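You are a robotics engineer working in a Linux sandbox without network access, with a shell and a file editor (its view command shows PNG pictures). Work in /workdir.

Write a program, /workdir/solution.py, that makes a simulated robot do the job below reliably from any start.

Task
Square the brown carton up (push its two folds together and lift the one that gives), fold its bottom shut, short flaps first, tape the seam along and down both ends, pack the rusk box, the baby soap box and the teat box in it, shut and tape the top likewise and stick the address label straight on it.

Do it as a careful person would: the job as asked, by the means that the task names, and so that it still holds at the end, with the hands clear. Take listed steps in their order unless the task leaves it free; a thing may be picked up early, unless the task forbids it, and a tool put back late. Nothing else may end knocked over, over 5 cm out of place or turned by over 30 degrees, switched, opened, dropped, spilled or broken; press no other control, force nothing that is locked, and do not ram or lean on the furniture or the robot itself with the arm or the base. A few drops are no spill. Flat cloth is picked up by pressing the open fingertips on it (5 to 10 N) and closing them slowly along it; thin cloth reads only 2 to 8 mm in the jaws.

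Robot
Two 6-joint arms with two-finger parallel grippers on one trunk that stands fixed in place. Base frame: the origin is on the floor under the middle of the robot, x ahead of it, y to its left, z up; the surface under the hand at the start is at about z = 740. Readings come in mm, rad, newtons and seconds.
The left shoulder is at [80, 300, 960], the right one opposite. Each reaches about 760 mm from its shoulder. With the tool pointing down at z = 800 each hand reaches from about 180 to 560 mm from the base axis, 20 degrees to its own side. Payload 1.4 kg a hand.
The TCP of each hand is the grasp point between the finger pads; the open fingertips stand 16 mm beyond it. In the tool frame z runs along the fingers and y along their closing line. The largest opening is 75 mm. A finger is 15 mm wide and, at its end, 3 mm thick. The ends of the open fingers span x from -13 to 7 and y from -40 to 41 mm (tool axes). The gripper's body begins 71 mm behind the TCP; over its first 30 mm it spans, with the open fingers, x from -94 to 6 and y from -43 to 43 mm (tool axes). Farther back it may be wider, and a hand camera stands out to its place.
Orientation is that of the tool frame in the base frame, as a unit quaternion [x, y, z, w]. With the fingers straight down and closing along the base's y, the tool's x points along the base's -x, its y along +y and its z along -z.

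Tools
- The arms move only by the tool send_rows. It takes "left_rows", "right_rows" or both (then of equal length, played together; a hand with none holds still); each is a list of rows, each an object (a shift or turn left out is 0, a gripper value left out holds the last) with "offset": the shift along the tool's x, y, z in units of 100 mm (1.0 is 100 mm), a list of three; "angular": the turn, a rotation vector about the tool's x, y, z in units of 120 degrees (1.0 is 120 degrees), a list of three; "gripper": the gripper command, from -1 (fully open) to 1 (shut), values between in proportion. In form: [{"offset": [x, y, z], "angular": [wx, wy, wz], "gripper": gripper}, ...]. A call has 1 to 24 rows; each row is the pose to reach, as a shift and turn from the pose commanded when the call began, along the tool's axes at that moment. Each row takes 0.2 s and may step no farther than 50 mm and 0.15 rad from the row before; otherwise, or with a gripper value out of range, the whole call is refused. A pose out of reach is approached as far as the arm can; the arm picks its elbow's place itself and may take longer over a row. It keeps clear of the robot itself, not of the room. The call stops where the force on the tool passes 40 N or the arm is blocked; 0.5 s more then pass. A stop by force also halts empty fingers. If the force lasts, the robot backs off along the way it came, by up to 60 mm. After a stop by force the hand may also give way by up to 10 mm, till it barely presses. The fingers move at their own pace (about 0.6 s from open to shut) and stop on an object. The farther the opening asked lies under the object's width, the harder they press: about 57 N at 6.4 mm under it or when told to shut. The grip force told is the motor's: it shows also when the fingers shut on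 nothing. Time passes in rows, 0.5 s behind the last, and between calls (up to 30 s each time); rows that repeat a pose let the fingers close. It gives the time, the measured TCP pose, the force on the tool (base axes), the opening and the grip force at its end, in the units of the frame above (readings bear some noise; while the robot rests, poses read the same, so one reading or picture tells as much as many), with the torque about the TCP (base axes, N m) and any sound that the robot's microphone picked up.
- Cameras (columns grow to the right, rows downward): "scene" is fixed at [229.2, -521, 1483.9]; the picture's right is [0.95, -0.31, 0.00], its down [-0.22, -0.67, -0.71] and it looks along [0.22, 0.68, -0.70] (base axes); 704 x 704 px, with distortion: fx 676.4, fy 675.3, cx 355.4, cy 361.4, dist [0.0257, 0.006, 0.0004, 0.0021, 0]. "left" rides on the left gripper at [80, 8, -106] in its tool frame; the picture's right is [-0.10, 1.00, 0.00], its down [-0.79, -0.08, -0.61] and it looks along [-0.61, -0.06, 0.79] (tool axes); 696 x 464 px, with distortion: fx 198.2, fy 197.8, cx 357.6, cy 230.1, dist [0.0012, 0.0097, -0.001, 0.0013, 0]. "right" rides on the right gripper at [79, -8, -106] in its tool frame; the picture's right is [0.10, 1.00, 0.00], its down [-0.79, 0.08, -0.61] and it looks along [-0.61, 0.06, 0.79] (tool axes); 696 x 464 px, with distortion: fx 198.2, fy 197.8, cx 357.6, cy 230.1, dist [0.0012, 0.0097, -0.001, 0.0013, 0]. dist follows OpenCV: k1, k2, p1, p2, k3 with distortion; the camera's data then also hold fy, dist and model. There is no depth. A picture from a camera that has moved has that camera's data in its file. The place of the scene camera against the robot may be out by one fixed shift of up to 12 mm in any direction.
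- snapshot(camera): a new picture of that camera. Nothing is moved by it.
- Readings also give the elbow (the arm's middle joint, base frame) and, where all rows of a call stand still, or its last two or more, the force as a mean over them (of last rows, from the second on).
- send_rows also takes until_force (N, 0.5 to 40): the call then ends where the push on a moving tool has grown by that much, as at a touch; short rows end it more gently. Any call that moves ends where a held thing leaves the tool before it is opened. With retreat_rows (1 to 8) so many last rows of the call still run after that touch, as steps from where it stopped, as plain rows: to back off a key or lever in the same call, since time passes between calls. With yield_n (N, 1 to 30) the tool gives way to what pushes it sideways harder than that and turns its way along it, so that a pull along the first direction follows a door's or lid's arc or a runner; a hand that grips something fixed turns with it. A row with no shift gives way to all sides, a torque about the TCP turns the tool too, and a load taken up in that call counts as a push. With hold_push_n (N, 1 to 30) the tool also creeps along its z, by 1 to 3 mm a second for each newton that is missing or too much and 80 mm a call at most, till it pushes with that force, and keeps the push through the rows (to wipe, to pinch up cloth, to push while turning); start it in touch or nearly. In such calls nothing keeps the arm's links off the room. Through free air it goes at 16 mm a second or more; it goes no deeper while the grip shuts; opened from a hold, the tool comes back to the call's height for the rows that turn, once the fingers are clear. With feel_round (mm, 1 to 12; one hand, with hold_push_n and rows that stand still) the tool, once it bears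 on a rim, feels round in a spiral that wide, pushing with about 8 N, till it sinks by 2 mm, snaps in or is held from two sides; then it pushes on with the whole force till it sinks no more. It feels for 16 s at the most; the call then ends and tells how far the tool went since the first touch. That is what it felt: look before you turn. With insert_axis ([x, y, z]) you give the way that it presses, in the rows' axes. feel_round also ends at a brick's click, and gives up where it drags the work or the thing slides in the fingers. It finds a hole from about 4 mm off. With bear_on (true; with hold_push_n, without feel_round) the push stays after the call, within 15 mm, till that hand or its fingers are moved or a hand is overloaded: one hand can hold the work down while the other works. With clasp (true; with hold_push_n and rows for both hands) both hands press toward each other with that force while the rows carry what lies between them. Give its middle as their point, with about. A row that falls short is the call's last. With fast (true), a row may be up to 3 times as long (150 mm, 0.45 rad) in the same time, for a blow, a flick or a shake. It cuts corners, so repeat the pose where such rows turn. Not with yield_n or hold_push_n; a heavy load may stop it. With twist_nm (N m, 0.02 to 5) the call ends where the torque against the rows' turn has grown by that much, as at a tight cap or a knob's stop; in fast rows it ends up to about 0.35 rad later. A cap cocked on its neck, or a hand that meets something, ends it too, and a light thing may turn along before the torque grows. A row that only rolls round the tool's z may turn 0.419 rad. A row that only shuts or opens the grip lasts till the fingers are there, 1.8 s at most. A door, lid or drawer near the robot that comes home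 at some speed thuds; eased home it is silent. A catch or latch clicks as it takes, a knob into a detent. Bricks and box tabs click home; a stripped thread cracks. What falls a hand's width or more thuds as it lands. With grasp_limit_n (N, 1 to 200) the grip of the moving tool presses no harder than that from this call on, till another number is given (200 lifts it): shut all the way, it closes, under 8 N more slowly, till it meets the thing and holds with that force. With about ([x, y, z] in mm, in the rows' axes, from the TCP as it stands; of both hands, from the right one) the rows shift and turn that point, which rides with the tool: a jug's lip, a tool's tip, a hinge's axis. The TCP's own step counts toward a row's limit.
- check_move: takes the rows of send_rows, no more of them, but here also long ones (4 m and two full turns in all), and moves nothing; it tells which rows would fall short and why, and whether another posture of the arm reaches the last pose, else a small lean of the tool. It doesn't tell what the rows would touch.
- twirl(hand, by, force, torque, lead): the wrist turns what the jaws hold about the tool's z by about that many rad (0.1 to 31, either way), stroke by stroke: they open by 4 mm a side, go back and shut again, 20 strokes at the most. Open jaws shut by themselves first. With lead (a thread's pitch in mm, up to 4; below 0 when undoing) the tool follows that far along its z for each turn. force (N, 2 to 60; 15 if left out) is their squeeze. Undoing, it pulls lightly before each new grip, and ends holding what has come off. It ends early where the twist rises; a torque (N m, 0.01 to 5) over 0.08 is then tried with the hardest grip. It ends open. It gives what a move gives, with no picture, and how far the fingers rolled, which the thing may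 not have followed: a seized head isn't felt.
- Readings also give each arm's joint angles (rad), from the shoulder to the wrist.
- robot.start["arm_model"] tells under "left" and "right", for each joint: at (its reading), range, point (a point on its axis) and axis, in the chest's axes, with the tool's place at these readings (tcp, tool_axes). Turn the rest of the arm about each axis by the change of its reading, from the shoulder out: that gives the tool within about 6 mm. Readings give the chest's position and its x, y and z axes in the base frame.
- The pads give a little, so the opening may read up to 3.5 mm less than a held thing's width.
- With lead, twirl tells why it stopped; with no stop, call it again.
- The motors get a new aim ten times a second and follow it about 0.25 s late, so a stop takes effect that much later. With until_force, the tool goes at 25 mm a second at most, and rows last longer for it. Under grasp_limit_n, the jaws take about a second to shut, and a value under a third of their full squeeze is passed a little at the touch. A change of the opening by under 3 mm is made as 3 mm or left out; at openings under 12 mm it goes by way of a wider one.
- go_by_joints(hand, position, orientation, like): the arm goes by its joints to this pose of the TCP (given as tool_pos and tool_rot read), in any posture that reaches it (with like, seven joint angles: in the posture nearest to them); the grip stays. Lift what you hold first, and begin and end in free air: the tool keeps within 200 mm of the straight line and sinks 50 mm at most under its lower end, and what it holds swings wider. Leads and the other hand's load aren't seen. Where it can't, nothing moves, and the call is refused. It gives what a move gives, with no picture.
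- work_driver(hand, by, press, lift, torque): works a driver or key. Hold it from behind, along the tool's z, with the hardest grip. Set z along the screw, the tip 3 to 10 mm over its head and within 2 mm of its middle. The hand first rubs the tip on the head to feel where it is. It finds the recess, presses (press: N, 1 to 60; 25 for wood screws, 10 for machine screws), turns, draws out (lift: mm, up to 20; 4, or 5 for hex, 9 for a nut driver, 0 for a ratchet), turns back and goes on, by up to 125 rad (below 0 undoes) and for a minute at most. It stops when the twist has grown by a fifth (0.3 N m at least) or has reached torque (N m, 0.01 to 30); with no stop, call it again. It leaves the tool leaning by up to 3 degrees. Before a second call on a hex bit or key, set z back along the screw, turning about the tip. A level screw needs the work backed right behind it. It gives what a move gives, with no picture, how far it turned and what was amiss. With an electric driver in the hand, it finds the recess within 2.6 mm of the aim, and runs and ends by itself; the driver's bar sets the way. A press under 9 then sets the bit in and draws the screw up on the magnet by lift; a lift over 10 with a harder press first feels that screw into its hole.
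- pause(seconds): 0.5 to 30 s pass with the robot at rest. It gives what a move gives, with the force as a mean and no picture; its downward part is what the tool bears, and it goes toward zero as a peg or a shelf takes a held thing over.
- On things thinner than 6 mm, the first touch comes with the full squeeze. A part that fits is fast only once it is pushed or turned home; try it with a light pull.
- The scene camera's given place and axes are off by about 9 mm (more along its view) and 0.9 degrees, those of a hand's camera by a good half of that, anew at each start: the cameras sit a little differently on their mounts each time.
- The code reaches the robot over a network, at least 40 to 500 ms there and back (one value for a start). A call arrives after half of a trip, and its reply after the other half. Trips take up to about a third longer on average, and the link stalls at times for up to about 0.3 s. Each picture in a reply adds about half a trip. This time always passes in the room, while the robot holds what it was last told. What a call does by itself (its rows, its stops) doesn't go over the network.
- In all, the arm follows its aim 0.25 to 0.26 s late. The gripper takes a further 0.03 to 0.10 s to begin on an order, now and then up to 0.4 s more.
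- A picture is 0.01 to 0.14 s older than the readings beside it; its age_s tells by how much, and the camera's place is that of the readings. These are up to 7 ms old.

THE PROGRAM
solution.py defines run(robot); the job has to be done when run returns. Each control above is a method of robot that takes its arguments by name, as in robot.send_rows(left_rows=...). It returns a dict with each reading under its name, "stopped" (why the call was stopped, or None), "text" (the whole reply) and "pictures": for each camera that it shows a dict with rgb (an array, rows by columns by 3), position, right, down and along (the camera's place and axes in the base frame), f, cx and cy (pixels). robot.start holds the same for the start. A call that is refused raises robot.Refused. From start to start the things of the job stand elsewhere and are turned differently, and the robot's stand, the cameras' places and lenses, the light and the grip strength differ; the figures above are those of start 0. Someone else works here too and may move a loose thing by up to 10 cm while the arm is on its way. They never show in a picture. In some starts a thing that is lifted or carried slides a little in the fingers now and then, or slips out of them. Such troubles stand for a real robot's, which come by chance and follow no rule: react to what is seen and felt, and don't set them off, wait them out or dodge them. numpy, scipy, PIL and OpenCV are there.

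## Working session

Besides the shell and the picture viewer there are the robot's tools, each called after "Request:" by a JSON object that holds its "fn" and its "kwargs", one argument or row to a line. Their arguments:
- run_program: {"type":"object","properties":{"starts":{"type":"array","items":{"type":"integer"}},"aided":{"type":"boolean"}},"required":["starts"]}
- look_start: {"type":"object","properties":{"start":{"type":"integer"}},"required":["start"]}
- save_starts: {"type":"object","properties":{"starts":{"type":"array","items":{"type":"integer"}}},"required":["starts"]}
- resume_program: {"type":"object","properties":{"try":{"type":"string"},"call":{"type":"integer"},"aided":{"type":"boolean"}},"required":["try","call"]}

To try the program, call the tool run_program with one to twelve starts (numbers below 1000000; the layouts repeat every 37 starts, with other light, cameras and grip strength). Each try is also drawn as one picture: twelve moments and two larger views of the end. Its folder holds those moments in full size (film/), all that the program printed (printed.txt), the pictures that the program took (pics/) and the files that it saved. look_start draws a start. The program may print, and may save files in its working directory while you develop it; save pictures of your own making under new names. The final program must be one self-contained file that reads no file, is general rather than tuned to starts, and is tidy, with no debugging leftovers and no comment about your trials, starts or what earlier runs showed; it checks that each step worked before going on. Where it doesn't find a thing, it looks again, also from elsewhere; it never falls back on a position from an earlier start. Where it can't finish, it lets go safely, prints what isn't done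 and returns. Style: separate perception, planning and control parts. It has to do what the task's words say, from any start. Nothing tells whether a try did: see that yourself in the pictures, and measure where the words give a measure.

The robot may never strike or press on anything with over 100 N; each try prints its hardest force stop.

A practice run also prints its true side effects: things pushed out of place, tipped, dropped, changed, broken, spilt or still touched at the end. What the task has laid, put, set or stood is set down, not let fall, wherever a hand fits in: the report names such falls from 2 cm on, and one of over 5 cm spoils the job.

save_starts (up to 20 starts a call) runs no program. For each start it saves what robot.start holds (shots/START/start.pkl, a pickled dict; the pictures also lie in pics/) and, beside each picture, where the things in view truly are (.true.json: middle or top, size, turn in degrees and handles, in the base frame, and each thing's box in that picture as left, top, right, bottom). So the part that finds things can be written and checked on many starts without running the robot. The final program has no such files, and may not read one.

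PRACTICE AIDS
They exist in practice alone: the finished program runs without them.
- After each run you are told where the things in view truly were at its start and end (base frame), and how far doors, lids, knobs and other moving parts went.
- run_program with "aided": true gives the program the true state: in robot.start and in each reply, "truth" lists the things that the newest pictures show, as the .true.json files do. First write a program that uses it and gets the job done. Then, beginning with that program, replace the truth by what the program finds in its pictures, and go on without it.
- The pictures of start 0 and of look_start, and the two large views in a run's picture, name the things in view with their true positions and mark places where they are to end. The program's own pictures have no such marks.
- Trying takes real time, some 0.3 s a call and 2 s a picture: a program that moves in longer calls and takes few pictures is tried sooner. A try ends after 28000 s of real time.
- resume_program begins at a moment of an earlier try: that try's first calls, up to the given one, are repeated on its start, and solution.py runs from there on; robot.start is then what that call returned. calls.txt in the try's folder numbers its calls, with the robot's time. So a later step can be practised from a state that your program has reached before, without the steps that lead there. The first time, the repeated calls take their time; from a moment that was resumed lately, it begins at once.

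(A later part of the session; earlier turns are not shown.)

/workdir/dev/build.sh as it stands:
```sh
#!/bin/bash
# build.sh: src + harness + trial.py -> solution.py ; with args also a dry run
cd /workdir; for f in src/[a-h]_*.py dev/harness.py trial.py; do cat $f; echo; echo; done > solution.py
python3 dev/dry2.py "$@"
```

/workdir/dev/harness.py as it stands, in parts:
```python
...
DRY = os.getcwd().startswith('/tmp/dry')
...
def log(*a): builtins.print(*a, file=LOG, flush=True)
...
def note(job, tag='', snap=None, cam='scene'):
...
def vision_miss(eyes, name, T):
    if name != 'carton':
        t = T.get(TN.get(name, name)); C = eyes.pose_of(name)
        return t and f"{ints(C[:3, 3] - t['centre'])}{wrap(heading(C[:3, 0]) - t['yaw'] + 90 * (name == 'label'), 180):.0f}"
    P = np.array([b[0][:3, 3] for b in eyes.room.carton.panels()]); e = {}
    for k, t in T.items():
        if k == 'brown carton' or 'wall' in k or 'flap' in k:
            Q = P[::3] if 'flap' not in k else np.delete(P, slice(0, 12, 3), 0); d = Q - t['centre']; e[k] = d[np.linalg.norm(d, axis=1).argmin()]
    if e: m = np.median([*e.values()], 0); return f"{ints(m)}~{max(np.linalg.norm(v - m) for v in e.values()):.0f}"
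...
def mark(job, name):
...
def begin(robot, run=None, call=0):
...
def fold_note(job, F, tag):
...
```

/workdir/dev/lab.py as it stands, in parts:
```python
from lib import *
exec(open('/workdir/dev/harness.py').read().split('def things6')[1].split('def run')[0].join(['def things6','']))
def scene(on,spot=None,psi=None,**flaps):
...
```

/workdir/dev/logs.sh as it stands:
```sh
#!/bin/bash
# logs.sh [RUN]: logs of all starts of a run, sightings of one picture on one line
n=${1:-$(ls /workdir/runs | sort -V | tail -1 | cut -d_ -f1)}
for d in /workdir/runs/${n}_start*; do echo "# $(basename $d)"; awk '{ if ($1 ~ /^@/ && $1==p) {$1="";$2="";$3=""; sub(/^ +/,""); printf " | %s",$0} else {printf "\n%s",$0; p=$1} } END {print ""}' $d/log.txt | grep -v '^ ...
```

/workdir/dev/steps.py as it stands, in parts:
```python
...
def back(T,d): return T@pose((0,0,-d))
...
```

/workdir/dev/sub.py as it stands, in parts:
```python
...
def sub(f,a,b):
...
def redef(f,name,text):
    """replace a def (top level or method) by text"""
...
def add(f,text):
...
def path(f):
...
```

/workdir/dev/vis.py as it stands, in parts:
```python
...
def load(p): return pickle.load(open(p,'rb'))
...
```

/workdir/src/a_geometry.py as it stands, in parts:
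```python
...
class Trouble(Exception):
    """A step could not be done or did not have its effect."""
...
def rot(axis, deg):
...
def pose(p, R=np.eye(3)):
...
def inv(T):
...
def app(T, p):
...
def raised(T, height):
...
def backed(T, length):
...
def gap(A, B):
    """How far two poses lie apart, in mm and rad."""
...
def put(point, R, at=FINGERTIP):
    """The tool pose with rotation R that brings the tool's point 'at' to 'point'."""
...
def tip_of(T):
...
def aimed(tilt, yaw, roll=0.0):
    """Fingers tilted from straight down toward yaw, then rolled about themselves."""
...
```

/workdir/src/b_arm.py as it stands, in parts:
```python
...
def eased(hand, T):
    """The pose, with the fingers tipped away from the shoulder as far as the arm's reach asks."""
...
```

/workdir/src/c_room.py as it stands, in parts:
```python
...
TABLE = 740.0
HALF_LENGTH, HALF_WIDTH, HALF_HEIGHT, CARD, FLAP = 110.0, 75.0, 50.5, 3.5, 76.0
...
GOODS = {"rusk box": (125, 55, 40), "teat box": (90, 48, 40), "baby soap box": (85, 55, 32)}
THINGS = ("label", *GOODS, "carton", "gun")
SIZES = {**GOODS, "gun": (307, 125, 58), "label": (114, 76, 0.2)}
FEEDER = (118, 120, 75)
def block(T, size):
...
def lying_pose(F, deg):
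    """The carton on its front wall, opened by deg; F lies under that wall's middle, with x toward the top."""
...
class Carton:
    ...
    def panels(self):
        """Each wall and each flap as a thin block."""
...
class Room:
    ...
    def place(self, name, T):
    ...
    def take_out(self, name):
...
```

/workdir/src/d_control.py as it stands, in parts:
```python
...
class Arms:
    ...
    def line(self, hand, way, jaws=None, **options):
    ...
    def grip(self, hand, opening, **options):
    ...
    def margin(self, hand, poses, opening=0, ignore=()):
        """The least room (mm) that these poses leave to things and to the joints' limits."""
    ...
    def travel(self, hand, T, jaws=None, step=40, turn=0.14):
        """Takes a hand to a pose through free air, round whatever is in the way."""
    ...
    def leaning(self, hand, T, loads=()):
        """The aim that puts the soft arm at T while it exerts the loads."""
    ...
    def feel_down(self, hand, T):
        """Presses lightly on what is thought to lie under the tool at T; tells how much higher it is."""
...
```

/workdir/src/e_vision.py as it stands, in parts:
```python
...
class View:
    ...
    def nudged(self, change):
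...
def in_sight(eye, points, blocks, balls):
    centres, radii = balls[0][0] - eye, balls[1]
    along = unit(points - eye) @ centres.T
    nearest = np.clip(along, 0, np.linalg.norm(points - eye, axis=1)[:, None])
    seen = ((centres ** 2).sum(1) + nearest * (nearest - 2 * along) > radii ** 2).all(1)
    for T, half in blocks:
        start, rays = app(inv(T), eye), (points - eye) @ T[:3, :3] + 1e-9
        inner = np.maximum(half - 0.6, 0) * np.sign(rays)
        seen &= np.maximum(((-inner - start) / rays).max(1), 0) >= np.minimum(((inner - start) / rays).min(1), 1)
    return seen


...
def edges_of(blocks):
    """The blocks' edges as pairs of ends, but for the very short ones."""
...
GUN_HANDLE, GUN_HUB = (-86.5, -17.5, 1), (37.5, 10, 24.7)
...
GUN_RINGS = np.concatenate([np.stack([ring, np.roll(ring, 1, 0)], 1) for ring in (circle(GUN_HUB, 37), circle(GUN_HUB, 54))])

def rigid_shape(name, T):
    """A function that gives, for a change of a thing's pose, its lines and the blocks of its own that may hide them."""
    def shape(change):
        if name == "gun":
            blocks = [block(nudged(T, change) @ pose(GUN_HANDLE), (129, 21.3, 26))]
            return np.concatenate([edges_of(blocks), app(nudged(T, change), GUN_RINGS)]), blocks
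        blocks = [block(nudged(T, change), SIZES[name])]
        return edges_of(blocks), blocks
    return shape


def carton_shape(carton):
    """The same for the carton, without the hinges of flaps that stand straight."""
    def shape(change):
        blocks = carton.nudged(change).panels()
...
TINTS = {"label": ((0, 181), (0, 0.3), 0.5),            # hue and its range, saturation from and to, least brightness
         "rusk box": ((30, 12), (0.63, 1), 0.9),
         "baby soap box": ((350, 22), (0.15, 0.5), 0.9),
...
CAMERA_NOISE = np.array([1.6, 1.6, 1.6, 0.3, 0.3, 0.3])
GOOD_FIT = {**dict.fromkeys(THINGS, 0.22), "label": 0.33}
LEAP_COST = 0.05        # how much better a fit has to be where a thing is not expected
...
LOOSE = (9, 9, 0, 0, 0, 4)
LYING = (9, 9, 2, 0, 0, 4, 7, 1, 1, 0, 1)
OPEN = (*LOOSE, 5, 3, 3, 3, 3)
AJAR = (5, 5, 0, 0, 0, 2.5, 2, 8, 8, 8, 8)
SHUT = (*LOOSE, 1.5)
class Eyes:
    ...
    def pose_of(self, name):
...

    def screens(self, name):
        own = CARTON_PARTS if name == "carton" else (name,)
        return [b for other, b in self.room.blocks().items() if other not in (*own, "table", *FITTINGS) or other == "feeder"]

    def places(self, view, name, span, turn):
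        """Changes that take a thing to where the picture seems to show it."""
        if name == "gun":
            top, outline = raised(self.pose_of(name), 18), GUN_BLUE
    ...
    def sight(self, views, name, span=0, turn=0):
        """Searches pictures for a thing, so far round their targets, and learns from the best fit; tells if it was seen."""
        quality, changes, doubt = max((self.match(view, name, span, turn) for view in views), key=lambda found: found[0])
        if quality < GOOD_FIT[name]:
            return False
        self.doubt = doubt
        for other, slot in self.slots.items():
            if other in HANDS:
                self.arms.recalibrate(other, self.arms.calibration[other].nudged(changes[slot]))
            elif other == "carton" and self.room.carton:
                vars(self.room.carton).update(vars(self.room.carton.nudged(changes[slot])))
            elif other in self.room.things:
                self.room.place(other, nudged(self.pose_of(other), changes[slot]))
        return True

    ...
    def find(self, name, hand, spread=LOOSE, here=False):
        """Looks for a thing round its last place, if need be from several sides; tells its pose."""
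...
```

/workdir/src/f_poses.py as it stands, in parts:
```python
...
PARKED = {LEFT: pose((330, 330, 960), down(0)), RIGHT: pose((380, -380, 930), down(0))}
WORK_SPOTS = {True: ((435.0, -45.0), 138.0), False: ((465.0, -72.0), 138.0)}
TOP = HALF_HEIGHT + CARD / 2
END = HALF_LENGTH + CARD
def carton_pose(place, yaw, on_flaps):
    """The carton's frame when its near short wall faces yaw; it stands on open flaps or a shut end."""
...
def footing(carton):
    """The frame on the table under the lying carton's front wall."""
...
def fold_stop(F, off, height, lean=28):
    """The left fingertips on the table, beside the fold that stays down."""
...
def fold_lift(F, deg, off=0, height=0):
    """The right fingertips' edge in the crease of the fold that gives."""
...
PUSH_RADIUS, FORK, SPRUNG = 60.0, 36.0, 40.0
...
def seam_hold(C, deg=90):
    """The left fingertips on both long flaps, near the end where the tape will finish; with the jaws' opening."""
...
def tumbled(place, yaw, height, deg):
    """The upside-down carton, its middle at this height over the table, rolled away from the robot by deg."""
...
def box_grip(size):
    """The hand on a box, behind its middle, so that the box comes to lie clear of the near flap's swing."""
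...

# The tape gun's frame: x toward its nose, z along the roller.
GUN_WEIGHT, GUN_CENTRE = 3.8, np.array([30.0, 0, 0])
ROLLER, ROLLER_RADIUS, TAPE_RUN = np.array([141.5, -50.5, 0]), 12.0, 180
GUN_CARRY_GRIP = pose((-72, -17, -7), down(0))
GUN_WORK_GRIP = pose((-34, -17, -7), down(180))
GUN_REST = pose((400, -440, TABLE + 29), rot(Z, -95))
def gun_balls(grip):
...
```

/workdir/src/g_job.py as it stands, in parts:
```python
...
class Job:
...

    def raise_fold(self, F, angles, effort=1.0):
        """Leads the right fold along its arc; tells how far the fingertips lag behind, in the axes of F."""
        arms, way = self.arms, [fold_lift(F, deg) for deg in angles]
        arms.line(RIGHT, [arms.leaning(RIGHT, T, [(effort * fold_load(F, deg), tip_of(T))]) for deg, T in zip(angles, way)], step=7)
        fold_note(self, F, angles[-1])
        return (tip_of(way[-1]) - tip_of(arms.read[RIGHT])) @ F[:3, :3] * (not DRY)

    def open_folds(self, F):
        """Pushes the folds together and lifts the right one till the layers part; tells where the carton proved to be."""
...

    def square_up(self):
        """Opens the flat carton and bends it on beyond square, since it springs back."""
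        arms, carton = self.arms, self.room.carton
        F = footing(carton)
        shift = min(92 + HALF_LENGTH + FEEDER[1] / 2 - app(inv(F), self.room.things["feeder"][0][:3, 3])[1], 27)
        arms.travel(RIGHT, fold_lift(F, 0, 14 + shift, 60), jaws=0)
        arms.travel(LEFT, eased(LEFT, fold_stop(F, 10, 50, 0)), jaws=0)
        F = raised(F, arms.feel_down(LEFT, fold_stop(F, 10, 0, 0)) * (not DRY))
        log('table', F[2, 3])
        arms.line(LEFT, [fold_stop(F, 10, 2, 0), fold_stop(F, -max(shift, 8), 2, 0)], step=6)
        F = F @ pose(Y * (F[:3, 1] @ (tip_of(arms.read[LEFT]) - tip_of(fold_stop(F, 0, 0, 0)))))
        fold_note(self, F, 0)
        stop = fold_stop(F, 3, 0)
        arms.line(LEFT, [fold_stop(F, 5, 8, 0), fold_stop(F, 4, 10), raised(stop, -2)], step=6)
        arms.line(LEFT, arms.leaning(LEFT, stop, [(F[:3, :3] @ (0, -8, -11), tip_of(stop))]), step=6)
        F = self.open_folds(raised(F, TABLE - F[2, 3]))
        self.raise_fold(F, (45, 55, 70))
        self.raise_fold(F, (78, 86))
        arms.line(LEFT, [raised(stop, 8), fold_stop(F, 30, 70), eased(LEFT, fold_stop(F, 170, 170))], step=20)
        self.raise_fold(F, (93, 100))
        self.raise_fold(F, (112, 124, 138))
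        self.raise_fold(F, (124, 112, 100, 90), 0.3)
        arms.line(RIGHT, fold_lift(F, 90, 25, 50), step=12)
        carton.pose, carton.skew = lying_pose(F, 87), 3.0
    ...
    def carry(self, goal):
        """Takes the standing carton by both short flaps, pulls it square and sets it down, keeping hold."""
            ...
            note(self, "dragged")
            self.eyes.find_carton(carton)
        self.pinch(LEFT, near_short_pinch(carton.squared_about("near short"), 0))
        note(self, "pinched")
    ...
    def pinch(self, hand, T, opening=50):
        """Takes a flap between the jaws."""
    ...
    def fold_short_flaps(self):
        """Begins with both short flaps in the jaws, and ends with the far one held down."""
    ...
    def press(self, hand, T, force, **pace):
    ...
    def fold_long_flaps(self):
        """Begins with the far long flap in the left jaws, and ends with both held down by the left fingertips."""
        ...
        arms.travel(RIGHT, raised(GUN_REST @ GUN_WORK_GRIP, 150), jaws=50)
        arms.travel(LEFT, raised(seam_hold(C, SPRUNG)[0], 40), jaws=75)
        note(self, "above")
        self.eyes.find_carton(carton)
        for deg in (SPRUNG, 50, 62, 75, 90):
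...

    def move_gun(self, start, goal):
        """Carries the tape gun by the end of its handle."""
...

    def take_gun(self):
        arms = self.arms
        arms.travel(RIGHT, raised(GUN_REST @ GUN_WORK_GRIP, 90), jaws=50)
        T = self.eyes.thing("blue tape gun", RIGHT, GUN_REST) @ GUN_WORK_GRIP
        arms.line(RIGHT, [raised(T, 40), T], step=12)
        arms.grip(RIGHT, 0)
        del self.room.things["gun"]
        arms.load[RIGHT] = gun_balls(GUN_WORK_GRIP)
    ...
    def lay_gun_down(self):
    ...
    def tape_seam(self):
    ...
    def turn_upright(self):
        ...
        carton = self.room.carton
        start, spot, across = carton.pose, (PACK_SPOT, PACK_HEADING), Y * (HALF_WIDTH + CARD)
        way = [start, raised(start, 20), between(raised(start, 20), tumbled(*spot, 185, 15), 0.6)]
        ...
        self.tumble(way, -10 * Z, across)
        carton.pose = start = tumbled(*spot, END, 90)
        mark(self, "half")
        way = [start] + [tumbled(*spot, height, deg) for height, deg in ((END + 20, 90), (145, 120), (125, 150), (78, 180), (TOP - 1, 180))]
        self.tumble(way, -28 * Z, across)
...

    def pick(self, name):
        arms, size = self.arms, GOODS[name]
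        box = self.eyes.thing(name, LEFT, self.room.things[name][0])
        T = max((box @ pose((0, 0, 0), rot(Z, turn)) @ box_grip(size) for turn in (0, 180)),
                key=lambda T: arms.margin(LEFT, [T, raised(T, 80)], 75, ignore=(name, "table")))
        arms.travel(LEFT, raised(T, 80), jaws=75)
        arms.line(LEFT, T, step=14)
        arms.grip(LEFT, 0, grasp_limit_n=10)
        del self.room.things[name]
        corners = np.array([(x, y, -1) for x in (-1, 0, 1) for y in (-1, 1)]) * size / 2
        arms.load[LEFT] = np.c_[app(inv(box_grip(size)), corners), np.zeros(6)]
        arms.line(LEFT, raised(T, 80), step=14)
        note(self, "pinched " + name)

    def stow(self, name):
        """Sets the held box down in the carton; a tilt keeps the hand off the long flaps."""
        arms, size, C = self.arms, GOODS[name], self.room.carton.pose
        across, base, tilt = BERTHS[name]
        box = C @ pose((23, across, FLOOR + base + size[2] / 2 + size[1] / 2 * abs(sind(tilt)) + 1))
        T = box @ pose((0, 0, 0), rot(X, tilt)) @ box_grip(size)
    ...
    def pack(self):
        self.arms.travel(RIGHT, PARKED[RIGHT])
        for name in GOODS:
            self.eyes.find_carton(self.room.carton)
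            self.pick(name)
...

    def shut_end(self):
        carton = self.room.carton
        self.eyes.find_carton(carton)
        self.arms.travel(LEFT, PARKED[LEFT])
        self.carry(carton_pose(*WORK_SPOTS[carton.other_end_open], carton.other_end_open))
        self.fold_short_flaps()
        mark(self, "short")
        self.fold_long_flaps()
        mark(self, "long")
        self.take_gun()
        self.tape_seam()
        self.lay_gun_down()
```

```bash
cd /workdir && cat > /tmp/e.py <<'E'
import sys;sys.path.insert(0,'/workdir/dev')
from sub import *
redef('e','rigid_shape','''
def rigid_shape(name, T):
    """A function that gives, for a change of a thing's pose, its lines and the blocks of its own that may hide them."""
    def shape(change):
        blocks = [(nudged(T, change) @ at, half) for at, half in parts]
        return np.concatenate([edges_of(blocks), app(nudged(T, change), rings)]), blocks

    parts, rings = [block(np.eye(4), SIZES[name])], np.zeros((0, 2, 3))
    if name == "gun":
        parts, rings = [block(pose(GUN_HANDLE), (129, 21.3, 26))], GUN_RINGS
    if name == "label":
        parts.append(block(pose((30.5, 0, -38.5)), (104, 117, 73)))
    return shape
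''')
sub('e','np.maximum(half - 0.6, 0) *','np.maximum(half - 0.6, 0.01) *')
redef('e','screens','''
    def screens(self, name):
        """The blocks that may hide a thing."""
        others = [other for other in (*GOODS, "gun", "feeder") if other != {"label": "feeder"}.get(name, name)]
        carton = self.room.carton.panels() if self.room.carton and name != "carton" else []
        return carton + [self.room.things[other] for other in others if other in self.room.things]
''')
sub('c','THINGS = ("label", *GOODS, "carton", "gun")','THINGS = (*GOODS, "label", "gun", "carton")')
sub('c','"label": (114, 76, 0.2)}','"label": (114, 76, 0.2), "stuck label": (114, 76, 0.2)}')
sub('e','GOOD_FIT = {**dict.fromkeys(THINGS, 0.22), "label": 0.33}','GOOD_FIT = 0.22')
sub('e','GOOD_FIT[name]','GOOD_FIT')
sub('e','''         "rusk box": ((30''','''         "stuck label": ((0, 181), (0, 0.25), 0.5),
         "rusk box": ((30''')
sub('f','''

# The tape gun's frame''','''

LABEL_GRIP = put((-41, 0, 0), aimed(60, 0, 90))
LABEL_SPOT = pose((0, -30, TOP + 0.5))
LABEL_BALLS = np.array([(0, 0, 70, 45), (0, 0, 100, 40.0)])


def label_hold(S, height):
    """The held end of the label at this height over its spot S, while its free end rests on the carton."""
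    return S @ pose((98 - np.sqrt(97 ** 2 - min(height, 62) ** 2), 0, height)) @ LABEL_GRIP


def label_dab(S, x, height=0):
    return S @ put((x, 0, height), aimed(32, 135), (7, 0, 16))


# The tape gun's frame''')
G='g'
sub(G,'''    def raise_fold(''','''    def approach(self, hand, name, standoff, jaws, spread=LOOSE):
        """Takes a hand near a thing and looks again from there, since the thing may have been moved meanwhile."""
        for _ in range(3):
            T = standoff()
            self.arms.travel(hand, T, jaws)
            self.eyes.find(name, hand, spread, here=True)
            if max(np.divide(gap(T, standoff()), (15, 0.2))) < 1:
                self.arms.travel(hand, standoff(), jaws)
                return
        raise Trouble(f"the {name} does not stay in its place")

    def raise_fold(''')
redef(G,'square_up','''
    def bar_left_fold(self, F):
        """Sets the left fingertips against the fold, first nudging the flat carton away from the feeder; tells its place."""
        arms = self.arms
        arms.travel(LEFT, eased(LEFT, fold_stop(F, 10, 50, 0)), jaws=0)
        F = raised(F, arms.feel_down(LEFT, fold_stop(F, 10, 0, 0)) * (not DRY))
        log('table', F[2, 3])
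        arms.line(LEFT, [fold_stop(F, 10, 2, 0), fold_stop(F, -max(self.feeder_overlap(), 8), 2, 0)], step=6)
        F = F @ pose(Y * (F[:3, 1] @ (tip_of(arms.read[LEFT]) - tip_of(fold_stop(F, 0, 0, 0)))))
        fold_note(self, F, 0)
        stop = fold_stop(F, 3, 0)
        arms.line(LEFT, [fold_stop(F, 5, 8, 0), fold_stop(F, 4, 10), raised(stop, -2)], step=6)
        arms.line(LEFT, arms.leaning(LEFT, stop, [(F[:3, :3] @ (0, -8, -11), tip_of(stop))]), step=6)
        return raised(F, TABLE - F[2, 3])

    def feeder_overlap(self):
        """How far the flat carton has to go from the feeder for the left hand to lean between them."""
        aside = app(inv(footing(self.room.carton)), self.room.things["feeder"][0][:3, 3])[1]
        return np.clip(92 + HALF_LENGTH + FEEDER[1] / 2 - aside, 0, 27)

    def square_up(self):
        """Opens the flat carton and bends it on beyond square, since it springs back."""
        arms, carton = self.arms, self.room.carton
        arms.travel(LEFT, eased(LEFT, fold_stop(footing(carton), 10, 50, 0)), jaws=0)
        self.approach(RIGHT, "carton", lambda: fold_lift(footing(carton), 0, 14 + self.feeder_overlap(), 80), 0)
        F = self.open_folds(self.bar_left_fold(footing(carton)))
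        self.raise_fold(F, (45, 55, 70))
        self.raise_fold(F, (78, 86))
        arms.line(LEFT, [fold_stop(F, 3, 8), fold_stop(F, 30, 70), eased(LEFT, fold_stop(F, 170, 170))], step=20)
        self.raise_fold(F, (93, 100))
        self.raise_fold(F, (112, 124, 138))
        self.raise_fold(F, (124, 112, 100, 90), 0.3)
        arms.line(RIGHT, fold_lift(F, 90, 25, 50), step=12)
        carton.pose, carton.skew = lying_pose(F, 82), 8.0
        fold_note(self, F, 90)
        arms.travel(RIGHT, PARKED[RIGHT])
        self.eyes.find("carton", LEFT, LYING)
        if abs(carton.skew) > 22:
            raise Trouble("the carton does not stay square")
''')
sub(G,'''            self.eyes.find_carton(carton)
        self.pinch(LEFT''','''            self.eyes.find("carton", LEFT, OPEN)
        self.pinch(LEFT''')
sub(G,'''        self.eyes.find_carton(carton)
        for deg in (SPRUNG''','''        self.approach(LEFT, "carton", lambda: raised(seam_hold(carton.pose, SPRUNG)[0], 40), 75, AJAR)
        for deg in (SPRUNG''')
sub(G,'''        arms.travel(LEFT, raised(seam_hold(C, SPRUNG)[0], 40), jaws=75)
        note(self, "above")
''','')
redef(G,'move_gun','''
    def grasp_gun(self, grip, height):
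        arms = self.arms
        self.approach(RIGHT, "gun", lambda: raised(self.eyes.pose_of("gun") @ grip, height), 60)
        T = self.eyes.pose_of("gun") @ grip
        arms.line(RIGHT, T, step=12)
        arms.grip(RIGHT, 0)
        log('gun width', arms.opening[RIGHT])
        if not DRY and not 15 < arms.opening[RIGHT] < 30:
            raise Trouble("the jaws did not get the tape gun")
        return T

    def move_gun(self, goal):
        """Carries the tape gun by the end of its handle; tells where it lay."""
        arms = self.arms
        start, end = self.grasp_gun(GUN_CARRY_GRIP, 80), goal @ GUN_CARRY_GRIP
        arms.line(RIGHT, [raised(start, 30), raised(end, 30)], step=15, turn=0.1)
        arms.line(RIGHT, end, step=5)
        arms.grip(RIGHT, 50)
        arms.line(RIGHT, raised(end, 80))
        self.room.place("gun", goal)
        return start @ inv(GUN_CARRY_GRIP)
''')
redef(G,'take_gun','''
    def take_gun(self):
        T = self.grasp_gun(GUN_WORK_GRIP, 90)
        self.room.take_out("gun")
        self.arms.load[RIGHT] = gun_balls(GUN_WORK_GRIP)
        self.arms.line(RIGHT, raised(T, 120), step=15)
''')
sub(G,'''        start, spot, across = carton.pose,''','''        self.arms.travel(RIGHT, PARKED[RIGHT])
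        start, spot, across = self.eyes.find("carton", LEFT, SHUT),''')
sub(G,'''        carton.pose = start = tumbled(*spot, END, 90)
        mark(self, "half")
''','''        carton.pose = tumbled(*spot, END, 90)
        mark(self, "half")
        start = self.eyes.find("carton", RIGHT, SHUT)
''')
redef(G,'pick','''
    def pick(self, name):
        def best_grip():
            grips = [self.eyes.pose_of(name) @ pose((0, 0, 0), rot(Z, turn)) @ box_grip(size) for turn in (0, 180)]
            return max(grips, key=lambda T: arms.margin(LEFT, [T, raised(T, 80)], 75, ignore=(name, "table")))

        arms, size = self.arms, GOODS[name]
        self.approach(LEFT, name, lambda: raised(best_grip(), 80), 75)
        T = best_grip()
        arms.line(LEFT, T, step=14)
        arms.grip(LEFT, 0, grasp_limit_n=10)
        if not DRY and abs(arms.opening[LEFT] + 1 - size[1]) > 5:
            raise Trouble(f"the jaws did not get the {name}")
        self.room.take_out(name)
        corners = np.array([(x, y, -1) for x in (-1, 0, 1) for y in (-1, 1)]) * size / 2
        arms.load[LEFT] = np.c_[app(inv(box_grip(size)), corners), np.zeros(6)]
        arms.line(LEFT, raised(T, 80), step=14)
        note(self, "pinched " + name, "held_" + name[:4], "left")
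''')
sub(G,'self.eyes.find_carton(self.room.carton)','self.eyes.find("carton", LEFT, OPEN)')
redef(G,'shut_end','''
    def shut_end(self):
        carton = self.room.carton
        self.arms.travel(LEFT, PARKED[LEFT])
        self.eyes.find("carton", RIGHT, OPEN)
        self.carry(carton_pose(*WORK_SPOTS[carton.other_end_open], carton.other_end_open))
        self.fold_short_flaps()
        mark(self, "short")
        self.fold_long_flaps()
        mark(self, "long")
        self.take_gun()
        self.tape_seam()
        self.lay_gun_down()

    def take_label(self):
        arms = self.arms
        self.approach(LEFT, "label", lambda: backed(self.eyes.pose_of("label") @ LABEL_GRIP, 50), 36)
        L = self.eyes.pose_of("label")
        arms.line(LEFT, L @ LABEL_GRIP, step=8)
        arms.grip(LEFT, 0)
        note(self, "pinched label")
        arms.line(LEFT, [L @ pose(shift) @ LABEL_GRIP for shift in ((-30, 0, 5), (-60, 0, 40), (-70, 0, 130))], step=10)
        del self.room.things["label"]
        arms.load[LEFT] = LABEL_BALLS
        note(self, "peeled", "peeled", "left")

    def stick_label(self):
        """Lays the label down from its free end; the right fingertips pin it there, then dab it on all over."""
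        arms = self.arms
        arms.travel(RIGHT, PARKED[RIGHT])
        S = self.eyes.find("carton", LEFT, SHUT) @ LABEL_SPOT
        self.take_label()
        arms.travel(RIGHT, label_dab(S @ pose(-50 * Y), 100, 60), jaws=0)
        arms.travel(LEFT, label_hold(S, 100))
        arms.load[LEFT] = np.zeros((0, 4))
        note(self, "above", "above", "right")
        arms.line(LEFT, [label_hold(S, height) for height in (66, 50, 30, 14, 9)], step=6)
        note(self, "laid", "laid", "right")
        arms.line(RIGHT, label_dab(S, 45, 15))
        self.press(RIGHT, label_dab(S, 45), 6)
        arms.grip(LEFT, 14)
        arms.line(LEFT, [S @ pose(shift) @ LABEL_GRIP for shift in ((-19, 0, 9), (-60, 0, 14), (-80, 0, 60))], step=6)
        arms.travel(LEFT, PARKED[LEFT])
        for x in (25, 0, -25, -45):
            arms.line(RIGHT, [raised(arms.read[RIGHT], 14), label_dab(S, x, 14)], jaws=50)
            self.press(RIGHT, label_dab(S, x), 7)
        arms.line(RIGHT, label_dab(S, 0, 70))
        self.room.place("stuck label", S)
        self.eyes.find("stuck label", RIGHT)

    def fetch_gun(self):
        self.gun_home = self.move_gun(GUN_REST)

    def tidy_up(self):
        self.move_gun(self.gun_home)
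        self.arms.travel(RIGHT, PARKED[RIGHT])
''')
H='/workdir/dev/harness.py'
sub(H,"TN = {","TN = {'stuck label': 'address label', ")
sub(H,"90 * (name == 'label')","90 * ('label' in name)")
add(H,'''
STAGES = 'survey square_up stand_on_top fetch_gun shut_end turn_upright pack shut_end2 stick_label tidy_up'.split()
def stages(job, first='survey', last='tidy_up'):
    for name in STAGES[STAGES.index(first):STAGES.index(last) + 1]:
        getattr(job.eyes if name == 'survey' else job, name.rstrip('2'))(); mark(job, name)
''')
E
python3 /tmp/e.py; cat > trial.py <<'E'
def trial(robot):
    stages(begin(robot))
E
for s in 10 6 0 3; do S=$s dev/build.sh | grep -v '^==\|^table\|^gun w'; done
```

```text
left 47.613055045945735 [ 1.1 -8.9 -4.5]
right 29.687205470846845 [ 9.6 -0.7 -2.8]
left 16.28694725036621 [ 5.9 -7.6 -2.7]
right 22.679716860800827 [ 4.5  8.5 -2.7]
! carry:1308 {'m': 0.03}
! roll_tape:1449 {'m': 0.07}
! tape_seam:1483 {'m': 0.09, 'r:mast': -5, 'r:other arm': 3}
! lay_gun_down:1425 {'m': 0.21, 'r:mast': 7}
! take_label:1596 {'m': 0.7, 'l:label': 0}
! stick_label:1608 {'m': 0.46, 'l:other arm': 6}
dry t 826 cpu 17.9
left 28.104328155517578 [ 0.6 -8.5 -5.3]
right 29.687205470846845 [ 9.6 -0.7 -2.8]
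left 14.924386978149414 [ 5.9 -7.6 -2.7]
right 22.679716860800827 [ 4.5  8.5 -2.7]
! carry:1308 {'m': 0.03}
! roll_tape:1449 {'m': 0.07}
! tape_seam:1483 {'m': 0.09, 'r:mast': -5, 'r:other arm': 3}
! lay_gun_down:1425 {'m': 0.21, 'r:mast': 7}
! tape_seam:1472 {'m': 0.5, 'r:instructions': 0}
! tape_seam:1473 {'m': 0.57, 'r:instructions': 4}
! take_label:1596 {'m': 0.37, 'l:label': 0}
! stick_label:1608 {'m': 0.47, 'l:other arm': 6}
dry t 826 cpu 21.3
left 47.613055045945735 [ 1.1 -8.9 -4.5]
right 29.687205470846845 [ 9.6 -0.7 -2.8]
left 19.135162353515625 [ 5.6 -7.6 -3.3]
right 22.679716860800827 [ 4.5  8.5 -2.7]
! carry:1308 {'m': 0.03}
! roll_tape:1449 {'m': 0.07}
! tape_seam:1483 {'m': 0.09, 'r:mast': -5, 'r:other arm': 3}
! lay_gun_down:1425 {'m': 0.21, 'r:mast': 7}
! take_label:1596 {'m': 0.17, 'l:label': 0}
! stick_label:1608 {'m': 0.37, 'l:other arm': 6}
dry t 818 cpu 22.6
left 47.613055045945735 [ 1.1 -8.9 -4.5]
right 29.687205470846845 [ 9.6 -0.7 -2.8]
left 14.09661865234375 [ 5.9 -7.6 -2.7]
right 22.679716860800827 [ 4.5  8.5 -2.7]
! carry:1308 {'m': 0.03}
! roll_tape:1449 {'m': 0.07}
! tape_seam:1483 {'m': 0.09, 'r:mast': -5, 'r:other arm': 3}
! lay_gun_down:1425 {'m': 0.21, 'r:mast': 7}
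! take_label:1596 {'m': 0.53, 'l:label': 0}
! stick_label:1608 {'m': 0.46, 'l:other arm': 6}
dry t 821 cpu 19.2
```

Request:
{"fn": "run_program", "kwargs": {
  "starts": [6,11,0,3],
  "aided": true
}}

```text
start 6: the program ran to its end; ended at 196 s after 86 calls; force stops 0; side effects: none; picture: runs/082_start6/film.png
truly, at the start (base frame, mm): brown carton middle [386.0, -45.0, 742.0], turned -90.0 degrees; rusk box middle [286.0, 178.0, 760.0], turned -86.0 degrees; brown carton inside top [341.0, -45.0, 818.0], turned -90.0 degrees; baby soap box middle [391.0, 177.0, 756.0], turned -88.0 degrees; teat box middle [388.0, 361.0, 760.0], turned -171.0 degrees; address label middle [520.0, 190.0, 815.0], turned -90.0 degrees; brown carton left bottom flap middle [301.0, -10.0, 748.0], turned to 0.0 degrees (shut 90.0, open 0.0); brown carton front bottom flap middle [297.0, -45.0, 742.0], turned to 0.0 degrees (shut 90.0, open 0.0); brown carton left wall middle [386.0, -10.0, 748.0], turned to 2.0 degrees (shut 90.0, open 0.0); brown carton back bottom flap middle [297.0, -195.0, 751.0], turned to 0.0 degrees (shut 90.0, open 0.0); brown carton back wall middle [386.0, -195.0, 751.0], turned to 178.0 degrees (shut 90.0, open 0.0); brown carton left top flap middle [471.0, -10.0, 748.0], turned to 0.0 degrees (shut 90.0, open 0.0); brown carton right bottom flap middle [301.0, -230.0, 744.0], turned to -0.0 degrees (shut 90.0, open 0.0); brown carton front top flap middle [475.0, -45.0, 742.0], turned to 0.0 degrees (shut 90.0, open 0.0); brown carton right wall middle [386.0, -230.0, 744.0], turned to 2.0 degrees (shut 90.0, open 0.0); label feeder middle [546.0, 190.0, 777.0], turned -90.0 degrees
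truly, at the end (base frame, mm): brown carton middle [388.0, -69.0, 742.0], turned -89.0 degrees; rusk box middle [286.0, 178.0, 760.0], turned -86.0 degrees; brown carton inside top [344.0, -70.0, 818.0], turned -89.0 degrees; baby soap box middle [391.0, 177.0, 756.0], turned -88.0 degrees; teat box middle [388.0, 361.0, 760.0], turned -171.0 degrees; address label middle [520.0, 190.0, 815.0], turned -90.0 degrees; brown carton left wall middle [387.0, -34.0, 748.0], turned to 2.0 degrees (shut 90.0, open 0.0); brown carton left bottom flap middle [302.0, -35.0, 748.0], turned to 0.0 degrees (shut 90.0, open 0.0); brown carton front bottom flap middle [299.0, -71.0, 742.0], turned to 0.0 degrees (shut 90.0, open 0.0); brown carton left top flap middle [472.0, -32.0, 748.0], turned to 0.0 degrees (shut 90.0, open 0.0); brown carton front top flap middle [477.0, -67.0, 742.0], turned to 0.0 degrees (shut 90.0, open 0.0); label feeder middle [546.0, 190.0, 777.0], turned -90.0 degrees; brown carton back bottom flap middle [302.0, -220.0, 751.0], turned to 0.0 degrees (shut 90.0, open 0.0); brown carton back wall middle [391.0, -219.0, 751.0], turned to 178.0 degrees (shut 90.0, open 0.0); brown carton right bottom flap middle [307.0, -255.0, 744.0], turned to -0.0 degrees (shut 90.0, open 0.0); brown carton back top flap middle [480.0, -217.0, 751.0], turned to 0.0 degrees (shut 90.0, open 0.0)
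truly, parts that move: brown carton left bottom flap turns from 90 (shut) to 0 (open) degrees: 0 at the start, 0 to 0 on the way, 0 at the end; brown carton front bottom flap turns from 90 (shut) to 0 (open) degrees: 0 at the start, 0 to 0 on the way, 0 at the end; brown carton left wall turns from 90 (shut) to 0 (open) degrees: 2 at the start, 2 to 2 on the way, 2 at the end; brown carton back bottom flap turns from 90 (shut) to 0 (open) degrees: 0 at the start, 0 to 0 on the way, 0 at the end; brown carton back wall turns from 90 (shut) to 0 (open) degrees: 178 at the start, 178 to 178 on the way, 178 at the end; brown carton left top flap turns from 90 (shut) to 0 (open) degrees: 0 at the start, 0 to 0 on the way, 0 at the end; brown carton right bottom flap turns from 90 (shut) to 0 (open) degrees: -0 at the start, -0 to -0 on the way, -0 at the end; brown carton front top flap turns from 90 (shut) to 0 (open) degrees: 0 at the start, 0 to 0 on the way, 0 at the end

start 11: the program ran to its end; ended at 79 s after 26 calls; force stops 0; side effects: none; picture: runs/082_start11/film.png
truly, at the start (base frame, mm): brown carton middle [486.0, -45.0, 742.0], turned -90.0 degrees; rusk box middle [396.0, 170.0, 760.0], turned -90.0 degrees; brown carton inside top [441.0, -45.0, 818.0], turned -90.0 degrees; baby soap box middle [491.0, 170.0, 756.0], turned -90.0 degrees; teat box middle [442.0, 297.0, 760.0], turned -95.0 degrees; address label middle [620.0, 190.0, 815.0], turned -90.0 degrees; brown carton left bottom flap middle [401.0, -10.0, 748.0], turned to 0.0 degrees (shut 90.0, open 0.0); brown carton front bottom flap middle [397.0, -45.0, 742.0], turned to 0.0 degrees (shut 90.0, open 0.0); brown carton back bottom flap middle [397.0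, -195.0, 751.0], turned to 0.0 degrees (shut 90.0, open 0.0); brown carton left wall middle [486.0, -10.0, 748.0], turned to 2.0 degrees (shut 90.0, open 0.0); brown carton right bottom flap middle [401.0, -230.0, 744.0], turned to -0.0 degrees (shut 90.0, open 0.0); brown carton back wall middle [486.0, -195.0, 751.0], turned to 178.0 degrees (shut 90.0, open 0.0); brown carton right wall middle [486.0, -230.0, 744.0], turned to 2.0 degrees (shut 90.0, open 0.0); brown carton left top flap middle [571.0, -10.0, 748.0], turned to 0.0 degrees (shut 90.0, open 0.0); brown carton front top flap middle [575.0, -45.0, 742.0], turned to 0.0 degrees (shut 90.0, open 0.0); label feeder middle [646.0, 190.0, 777.0], turned -90.0 degrees
truly, at the end (base frame, mm): brown carton middle [486.0, -45.0, 742.0], turned -90.0 degrees; rusk box middle [396.0, 170.0, 760.0], turned -90.0 degrees; brown carton inside top [441.0, -45.0, 818.0], turned -90.0 degrees; baby soap box middle [491.0, 170.0, 756.0], turned -90.0 degrees; teat box middle [442.0, 297.0, 760.0], turned -95.0 degrees; address label middle [620.0, 190.0, 815.0], turned -90.0 degrees; brown carton right bottom flap middle [401.0, -230.0, 744.0], turned to -0.0 degrees (shut 90.0, open 0.0); brown carton back bottom flap middle [397.0, -195.0, 751.0], turned to 0.0 degrees (shut 90.0, open 0.0); brown carton right wall middle [486.0, -230.0, 744.0], turned to 2.0 degrees (shut 90.0, open 0.0); blue tape gun middle [535.0, -478.0, 769.0], turned -1.0 degrees; brown carton back wall middle [486.0, -195.0, 751.0], turned to 178.0 degrees (shut 90.0, open 0.0); brown carton right top flap middle [571.0, -230.0, 744.0], turned to -0.0 degrees (shut 90.0, open 0.0); brown carton back top flap middle [575.0, -195.0, 751.0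], turned to 0.0 degrees (shut 90.0, open 0.0); brown carton front bottom flap middle [397.0, -45.0, 742.0], turned to 0.0 degrees (shut 90.0, open 0.0); label feeder middle [646.0, 190.0, 777.0], turned -90.0 degrees; brown carton left bottom flap middle [401.0, -10.0, 748.0], turned to 0.0 degrees (shut 90.0, open 0.0)
truly, parts that move: brown carton left bottom flap turns from 90 (shut) to 0 (open) degrees: 0 at the start, 0 to 0 on the way, 0 at the end; brown carton front bottom flap turns from 90 (shut) to 0 (open) degrees: 0 at the start, 0 to 0 on the way, 0 at the end; brown carton back bottom flap turns from 90 (shut) to 0 (open) degrees: 0 at the start, 0 to 0 on the way, 0 at the end; brown carton left wall turns from 90 (shut) to 0 (open) degrees: 2 at the start, 2 to 2 on the way, 2 at the end; brown carton right bottom flap turns from 90 (shut) to 0 (open) degrees: -0 at the start, -0 to -0 on the way, -0 at the end; brown carton back wall turns from 90 (shut) to 0 (open) degrees: 178 at the start, 178 to 178 on the way, 178 at the end; brown carton right wall turns from 90 (shut) to 0 (open) degrees: 2 at the start, 2 to 2 on the way, 2 at the end; brown carton left top flap turns from 90 (shut) to 0 (open) degrees: 0 at the start, 0 to 0 on the way, 0 at the end

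start 0: the program ran to its end; ended at 710 s after 361 calls; force stops 0; side effects: carton back top is still touched; tape gun is still touched; picture: runs/082_start0/film.png
truly, at the start (base frame, mm): brown carton middle [386.0, 55.0, 742.0], turned -90.0 degrees; rusk box middle [296.0, 270.0, 760.0], turned -90.0 degrees; brown carton inside top [341.0, 55.0, 818.0], turned -90.0 degrees; baby soap box middle [392.0, 275.0, 756.0], turned -84.0 degrees; teat box middle [370.0, 444.0, 760.0], turned -2.0 degrees; address label middle [520.0, 290.0, 815.0], turned -90.0 degrees; brown carton left bottom flap middle [301.0, 90.0, 748.0], turned to 0.0 degrees (shut 90.0, open 0.0); brown carton front bottom flap middle [297.0, 55.0, 742.0], turned to 0.0 degrees (shut 90.0, open 0.0); brown carton left wall middle [386.0, 90.0, 748.0], turned to 2.0 degrees (shut 90.0, open 0.0); brown carton back bottom flap middle [297.0, -95.0, 751.0], turned to 0.0 degrees (shut 90.0, open 0.0); brown carton back wall middle [386.0, -95.0, 751.0], turned to 178.0 degrees (shut 90.0, open 0.0); brown carton right bottom flap middle [301.0, -130.0, 744.0], turned to -0.0 degrees (shut 90.0, open 0.0); brown carton left top flap middle [471.0, 90.0, 748.0], turned to 0.0 degrees (shut 90.0, open 0.0); brown carton right wall middle [386.0, -130.0, 744.0], turned to 2.0 degrees (shut 90.0, open 0.0); brown carton front top flap middle [475.0, 55.0, 742.0], turned to 0.0 degrees (shut 90.0, open 0.0); brown carton back top flap middle [475.0, -95.0, 751.0], turned to 0.0 degrees (shut 90.0, open 0.0)
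truly, at the end (base frame, mm): brown carton middle [422.0, -133.0, 792.0], turned 137.0 degrees; rusk box middle [464.0, -117.0, 767.0], turned 138.0 degrees; baby soap box middle [486.0, -95.0, 803.0], turned -42.0 degrees; address label middle [520.0, 290.0, 815.0], turned -90.0 degrees; blue tape gun middle [305.0, 72.0, 921.0], turned -42.0 degrees; brown carton right top flap middle [419.0, -25.0, 839.0], turned to 90.0 degrees (shut 90.0, open 0.0); brown carton right wall middle [391.0, 1.0, 792.0], turned to 88.8 degrees (shut 90.0, open 0.0); brown carton back top flap middle [498.0, -46.0, 843.0], turned to 90.3 degrees (shut 90.0, open 0.0); brown carton back wall middle [524.0, -18.0, 792.0], turned to 91.2 degrees (shut 90.0, open 0.0); brown carton front top flap middle [447.0, -105.0, 843.0], turned to 90.3 degrees (shut 90.0, open 0.0); brown carton left top flap middle [526.0, -126.0, 839.0], turned to 90.0 degrees (shut 90.0, open 0.0); brown carton left wall middle [555.0, -151.0, 792.0], turned to 88.8 degrees (shut 90.0, open 0.0); label feeder middle [546.0, 290.0, 777.0], turned -90.0 degrees; carton leaflet middle [747.0, -26.0, 873.0], turned -91.0 degrees
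truly, parts that move: brown carton left bottom flap turns from 90 (shut) to 0 (open) degrees: 0 at the start, -9.2 to 161.9 on the way, 89.7 at the end; brown carton front bottom flap turns from 90 (shut) to 0 (open) degrees: 0 at the start, -1.3 to 90.3 on the way, 90 at the end; brown carton left wall turns from 90 (shut) to 0 (open) degrees: 2 at the start, 2 to 135 on the way, 88.8 at the end; brown carton back bottom flap turns from 90 (shut) to 0 (open) degrees: 0 at the start, -0.9 to 90.3 on the way, 90 at the end; brown carton back wall turns from 90 (shut) to 0 (open) degrees: 178 at the start, 45 to 178 on the way, 91.2 at the end; brown carton right bottom flap turns from 90 (shut) to 0 (open) degrees: -0 at the start, -0.3 to 90 on the way, 89.7 at the end; brown carton left top flap turns from 90 (shut) to 0 (open) degrees: 0 at the start, -1.5 to 91.3 on the way, 90 at the end; brown carton right wall turns from 90 (shut) to 0 (open) degrees: 2 at the start, 2 to 135 on the way, 88.8 at the end

start 3: the program ran to its end; ended at 171 s after 85 calls; force stops 0; side effects: none; picture: runs/082_start3/film.png
truly, at the start (base frame, mm): brown carton middle [430.0, -79.0, 742.0], turned -91.0 degrees; rusk box middle [347.0, 172.0, 760.0], turned -90.0 degrees; brown carton inside top [385.0, -78.0, 818.0], turned -91.0 degrees; baby soap box middle [446.0, 173.0, 756.0], turned -89.0 degrees; teat box middle [410.0, 361.0, 760.0], turned 100.0 degrees; address label middle [570.0, 190.0, 815.0], turned -90.0 degrees; brown carton left bottom flap middle [346.0, -42.0, 748.0], turned to 0.0 degrees (shut 90.0, open 0.0); brown carton front bottom flap middle [341.0, -78.0, 742.0], turned to 0.0 degrees (shut 90.0, open 0.0);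 brown carton left wall middle [430.0, -44.0, 748.0], turned to 2.0 degrees (shut 90.0, open 0.0); brown carton back bottom flap middle [339.0, -227.0, 751.0], turned to 0.0 degrees (shut 90.0, open 0.0); label feeder middle [596.0, 190.0, 777.0], turned -90.0 degrees; brown carton right bottom flap middle [342.0, -263.0, 744.0], turned to -0.0 degrees (shut 90.0, open 0.0); brown carton back wall middle [427.0, -229.0, 751.0], turned to 178.0 degrees (shut 90.0, open 0.0); brown carton left top flap middle [515.0, -45.0, 748.0], turned to 0.0 degrees (shut 90.0, open 0.0); brown carton right wall middle [427.0, -264.0, 744.0], turned to 2.0 degrees (shut 90.0, open 0.0); brown carton front top flap middle [519.0, -80.0, 742.0], turned to 0.0 degrees (shut 90.0, open 0.0)
truly, at the end (base frame, mm): brown carton middle [430.0, -87.0, 742.0], turned -91.0 degrees; rusk box middle [347.0, 172.0, 760.0], turned -90.0 degrees; brown carton inside top [386.0, -87.0, 818.0], turned -91.0 degrees; baby soap box middle [446.0, 173.0, 756.0], turned -89.0 degrees; teat box middle [410.0, 361.0, 760.0], turned 100.0 degrees; address label middle [570.0, 190.0, 815.0], turned -90.0 degrees; brown carton left wall middle [431.0, -52.0, 748.0], turned to 2.0 degrees (shut 90.0, open 0.0); brown carton left bottom flap middle [346.0, -51.0, 748.0], turned to 0.0 degrees (shut 90.0, open 0.0); brown carton front bottom flap middle [342.0, -86.0, 742.0], turned to 0.0 degrees (shut 90.0, open 0.0); brown carton left top flap middle [516.0, -53.0, 748.0], turned to 0.0 degrees (shut 90.0, open 0.0); brown carton front top flap middle [519.0, -88.0, 742.0], turned to 0.0 degrees (shut 90.0, open 0.0); brown carton back bottom flap middle [340.0, -236.0, 751.0], turned to 0.0 degrees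 (shut 90.0, open 0.0); brown carton right bottom flap middle [344.0, -271.0, 744.0], turned to -0.0 degrees (shut 90.0, open 0.0); brown carton back wall middle [429.0, -237.0, 751.0], turned to 178.0 degrees (shut 90.0, open 0.0); label feeder middle [596.0, 190.0, 777.0], turned -90.0 degrees; brown carton right wall middle [429.0, -272.0, 744.0], turned to 2.0 degrees (shut 90.0, open 0.0)
truly, parts that move: brown carton left bottom flap turns from 90 (shut) to 0 (open) degrees: 0 at the start, 0 to 0 on the way, 0 at the end; brown carton front bottom flap turns from 90 (shut) to 0 (open) degrees: 0 at the start, 0 to 0 on the way, 0 at the end; brown carton left wall turns from 90 (shut) to 0 (open) degrees: 2 at the start, 2 to 2 on the way, 2 at the end; brown carton back bottom flap turns from 90 (shut) to 0 (open) degrees: 0 at the start, 0 to 0 on the way, 0 at the end; brown carton right bottom flap turns from 90 (shut) to 0 (open) degrees: -0 at the start, -0 to -0 on the way, -0 at the end; brown carton back wall turns from 90 (shut) to 0 (open) degrees: 178 at the start, 178 to 178 on the way, 178 at the end; brown carton left top flap turns from 90 (shut) to 0 (open) degrees: 0 at the start, 0 to 0 on the way, 0 at the end; brown carton right wall turns from 90 (shut) to 0 (open) degrees: 2 at the start, 2 to 2 on the way, 2 at the end
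```

```bash
cd /workdir; dev/logs.sh 082 '^[^[ ]|File'
```

```text
# 082_start0
@12 survey r rusk [55,35,0,10,0] [3,-4,0]-1  | teat [47,0,0,0,0] [2,-3,0]1 | baby [55,4,0,0,0] [2,-3,0]-1 | labe [57,15,20,0,27] [-1,-4,0]-0 | gun [0,0,0,51,10] [-5,-7,0]-3 | cart [18,30,23,8,17] [-2,-3,0]~2
== survey: call 38 t 99
@41 approach r cart [40,40,23,19,19,17] [1,1,0]~1 [88,0,0,0,0]
table 739.0739978959675
table 739.5431739461407
@67 square_up l cart [30,19,30,13,4,9] [-1,-2,-1]~1 [10,0,0,0,0]
== square_up: call 67 t 157
== stand_on_top: call 76 t 180
@78 approach r gun [56,56] [-1,-2,0]0 
gun width 21.8
== fetch_gun: call 85 t 195
@88 shut_end r cart [35,3,8,34,13,18] [2,-1,0]~1 [11,0,0,1,0]
== short: call 123 t 255
@145 approach l cart [34,26,30,9,11,5] [-1,-1,0]~2 [1,87,87,38,52]
== long: call 152 t 311
@154 approach r gun [47,47] [-1,1,0]-0 
gun width 21.8
== shut_end: call 187 t 382
@190 turn_upright l cart [22,22,19,9,12,17] [-1,2,0]~2 [1,87,87,90,90]
left 47.613055045945735 [ 1.  -8.9 -4.5]
right 30.702410057890912 [ 9.6 -0.8 -2.8]
== half: call 203 t 417
@205 turn_upright r cart [25,9,25,6,15,3] [-3,-4,0]~4 [-1,87,87,90,90]
left 18.44881820678711 [ 5.4 -7.7 -3.3]
right 19.62875176912215 [ 4.6  8.4 -2.7]
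== turn_upright: call 217 t 443
@220 pack l cart [30,32,15,12,8,9] [-2,-2,0]~2 [-1,0,-1,0,1]
@222 approach l rusk [56,55] [0,0,0]0 
@234 pack l cart [28,28,12,16,9,5] [0,-1,0]~2 [-2,0,-2,-2,0]
@236 approach l teat [58,58] [0,-2,0]0 
@249 pack l cart [28,25,10,11,10,6] [-1,0,0]~1 [-2,1,-2,-3,1]
@251 approach l baby [55,55] [-2,-1,0]-1 
== pack: call 264 t 535
@267 shut_end r cart [27,27,14,12,15,13] [-1,-1,0]~1 [-2,1,-1,-1,1]
@273 carry l cart [29,28,14,9,3,5] [0,-5,-1]~2 [-2,0,-3,0,0]
== short: call 305 t 604
@327 approach l cart [32,28,13,22,15,2] [-4,0,0]~4 [-4,87,87,38,52]
== long: call 334 t 658
@336 approach r gun [47,46] [-1,1,0]-1 
gun width 21.8
Traceback (most recent call last):
  File "solution.py", line 1761, in run
  File "solution.py", line 1793, in trial
  File "solution.py", line 1789, in stages
  File "solution.py", line 1586, in shut_end
  File "solution.py", line 1481, in tape_seam
  File "solution.py", line 1449, in roll_tape
  File "solution.py", line 515, in line
  File "solution.py", line 512, in lines
  File "solution.py", line 493, in play
  File "solution.py", line 246, in command
<run_path>.Trouble: out of the right arm's reach
# 082_start11
@12 survey r rusk [38,46,0,11,0] [1,-6,0]-1  | teat [50,0,0,0,0] [-2,-4,0]-1 | baby [41,0,0,0,0] [-2,-3,0]-0 | labe [15,4,9,12,28] [-545,-599,0]-2 | gun [0,0,0,56,0] [-12,-16,0]-3 | cart [16,32,39,21,9] [-1,-7,0]~7
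== survey: call 26 t 79
Traceback (most recent call last):
  File "solution.py", line 1761, in run
  File "solution.py", line 1793, in trial
  File "solution.py", line 1789, in stages
  File "solution.py", line 1256, in square_up
  File "solution.py", line 537, in travel
  File "solution.py", line 441, in plan_path
<run_path>.Trouble: no free way for the left arm
# 082_start3
@12 survey r rusk [50,52,0,0,0] [11,-1,0]-2  | teat [35,0,0,0,0] [4,-6,0]-0 | baby [56,38,0,0,0] [2,-5,0]-1 | labe [55,16,9,0,25] [-6,-5,0]-1 | gun [0,0,0,53,0] [2,-7,0]1 | cart [26,18,31,18,10] [0,-4,0]~1
== survey: call 39 t 96
@42 approach r cart [39,19,40,15,9,15] [1,-4,0]~1 [88,0,0,0,0]
table 739.3460265131297
table 850.51855645891
Traceback (most recent call last):
  File "solution.py", line 1761, in run
  File "solution.py", line 1793, in trial
  File "solution.py", line 1789, in stages
  File "solution.py", line 1258, in square_up
  File "solution.py", line 1232, in open_folds
<run_path>.Trouble: the carton does not open
# 082_start6
@12 survey r rusk [41,61,0,11,0] [2,-8,0]0  | teat [48,0,0,0,0] [2,-7,0]1 | baby [46,56,0,0,0] [4,-6,0]0 | labe [53,14,19,0,28] [-4,0,0]1 | gun [0,0,0,53,11] [-6,-7,0]-0 | cart [15,17,36,14,11] [-3,-1,0]~1
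== survey: call 39 t 109
@42 approach r cart [39] [-3,-5,0]~1 [88,0,0,0,0]
table 738.649277467092
table 857.3759497038548
Traceback (most recent call last):
  File "solution.py", line 1761, in run
  File "solution.py", line 1793, in trial
  File "solution.py", line 1789, in stages
  File "solution.py", line 1258, in square_up
  File "solution.py", line 1232, in open_folds
<run_path>.Trouble: the carton does not open
```

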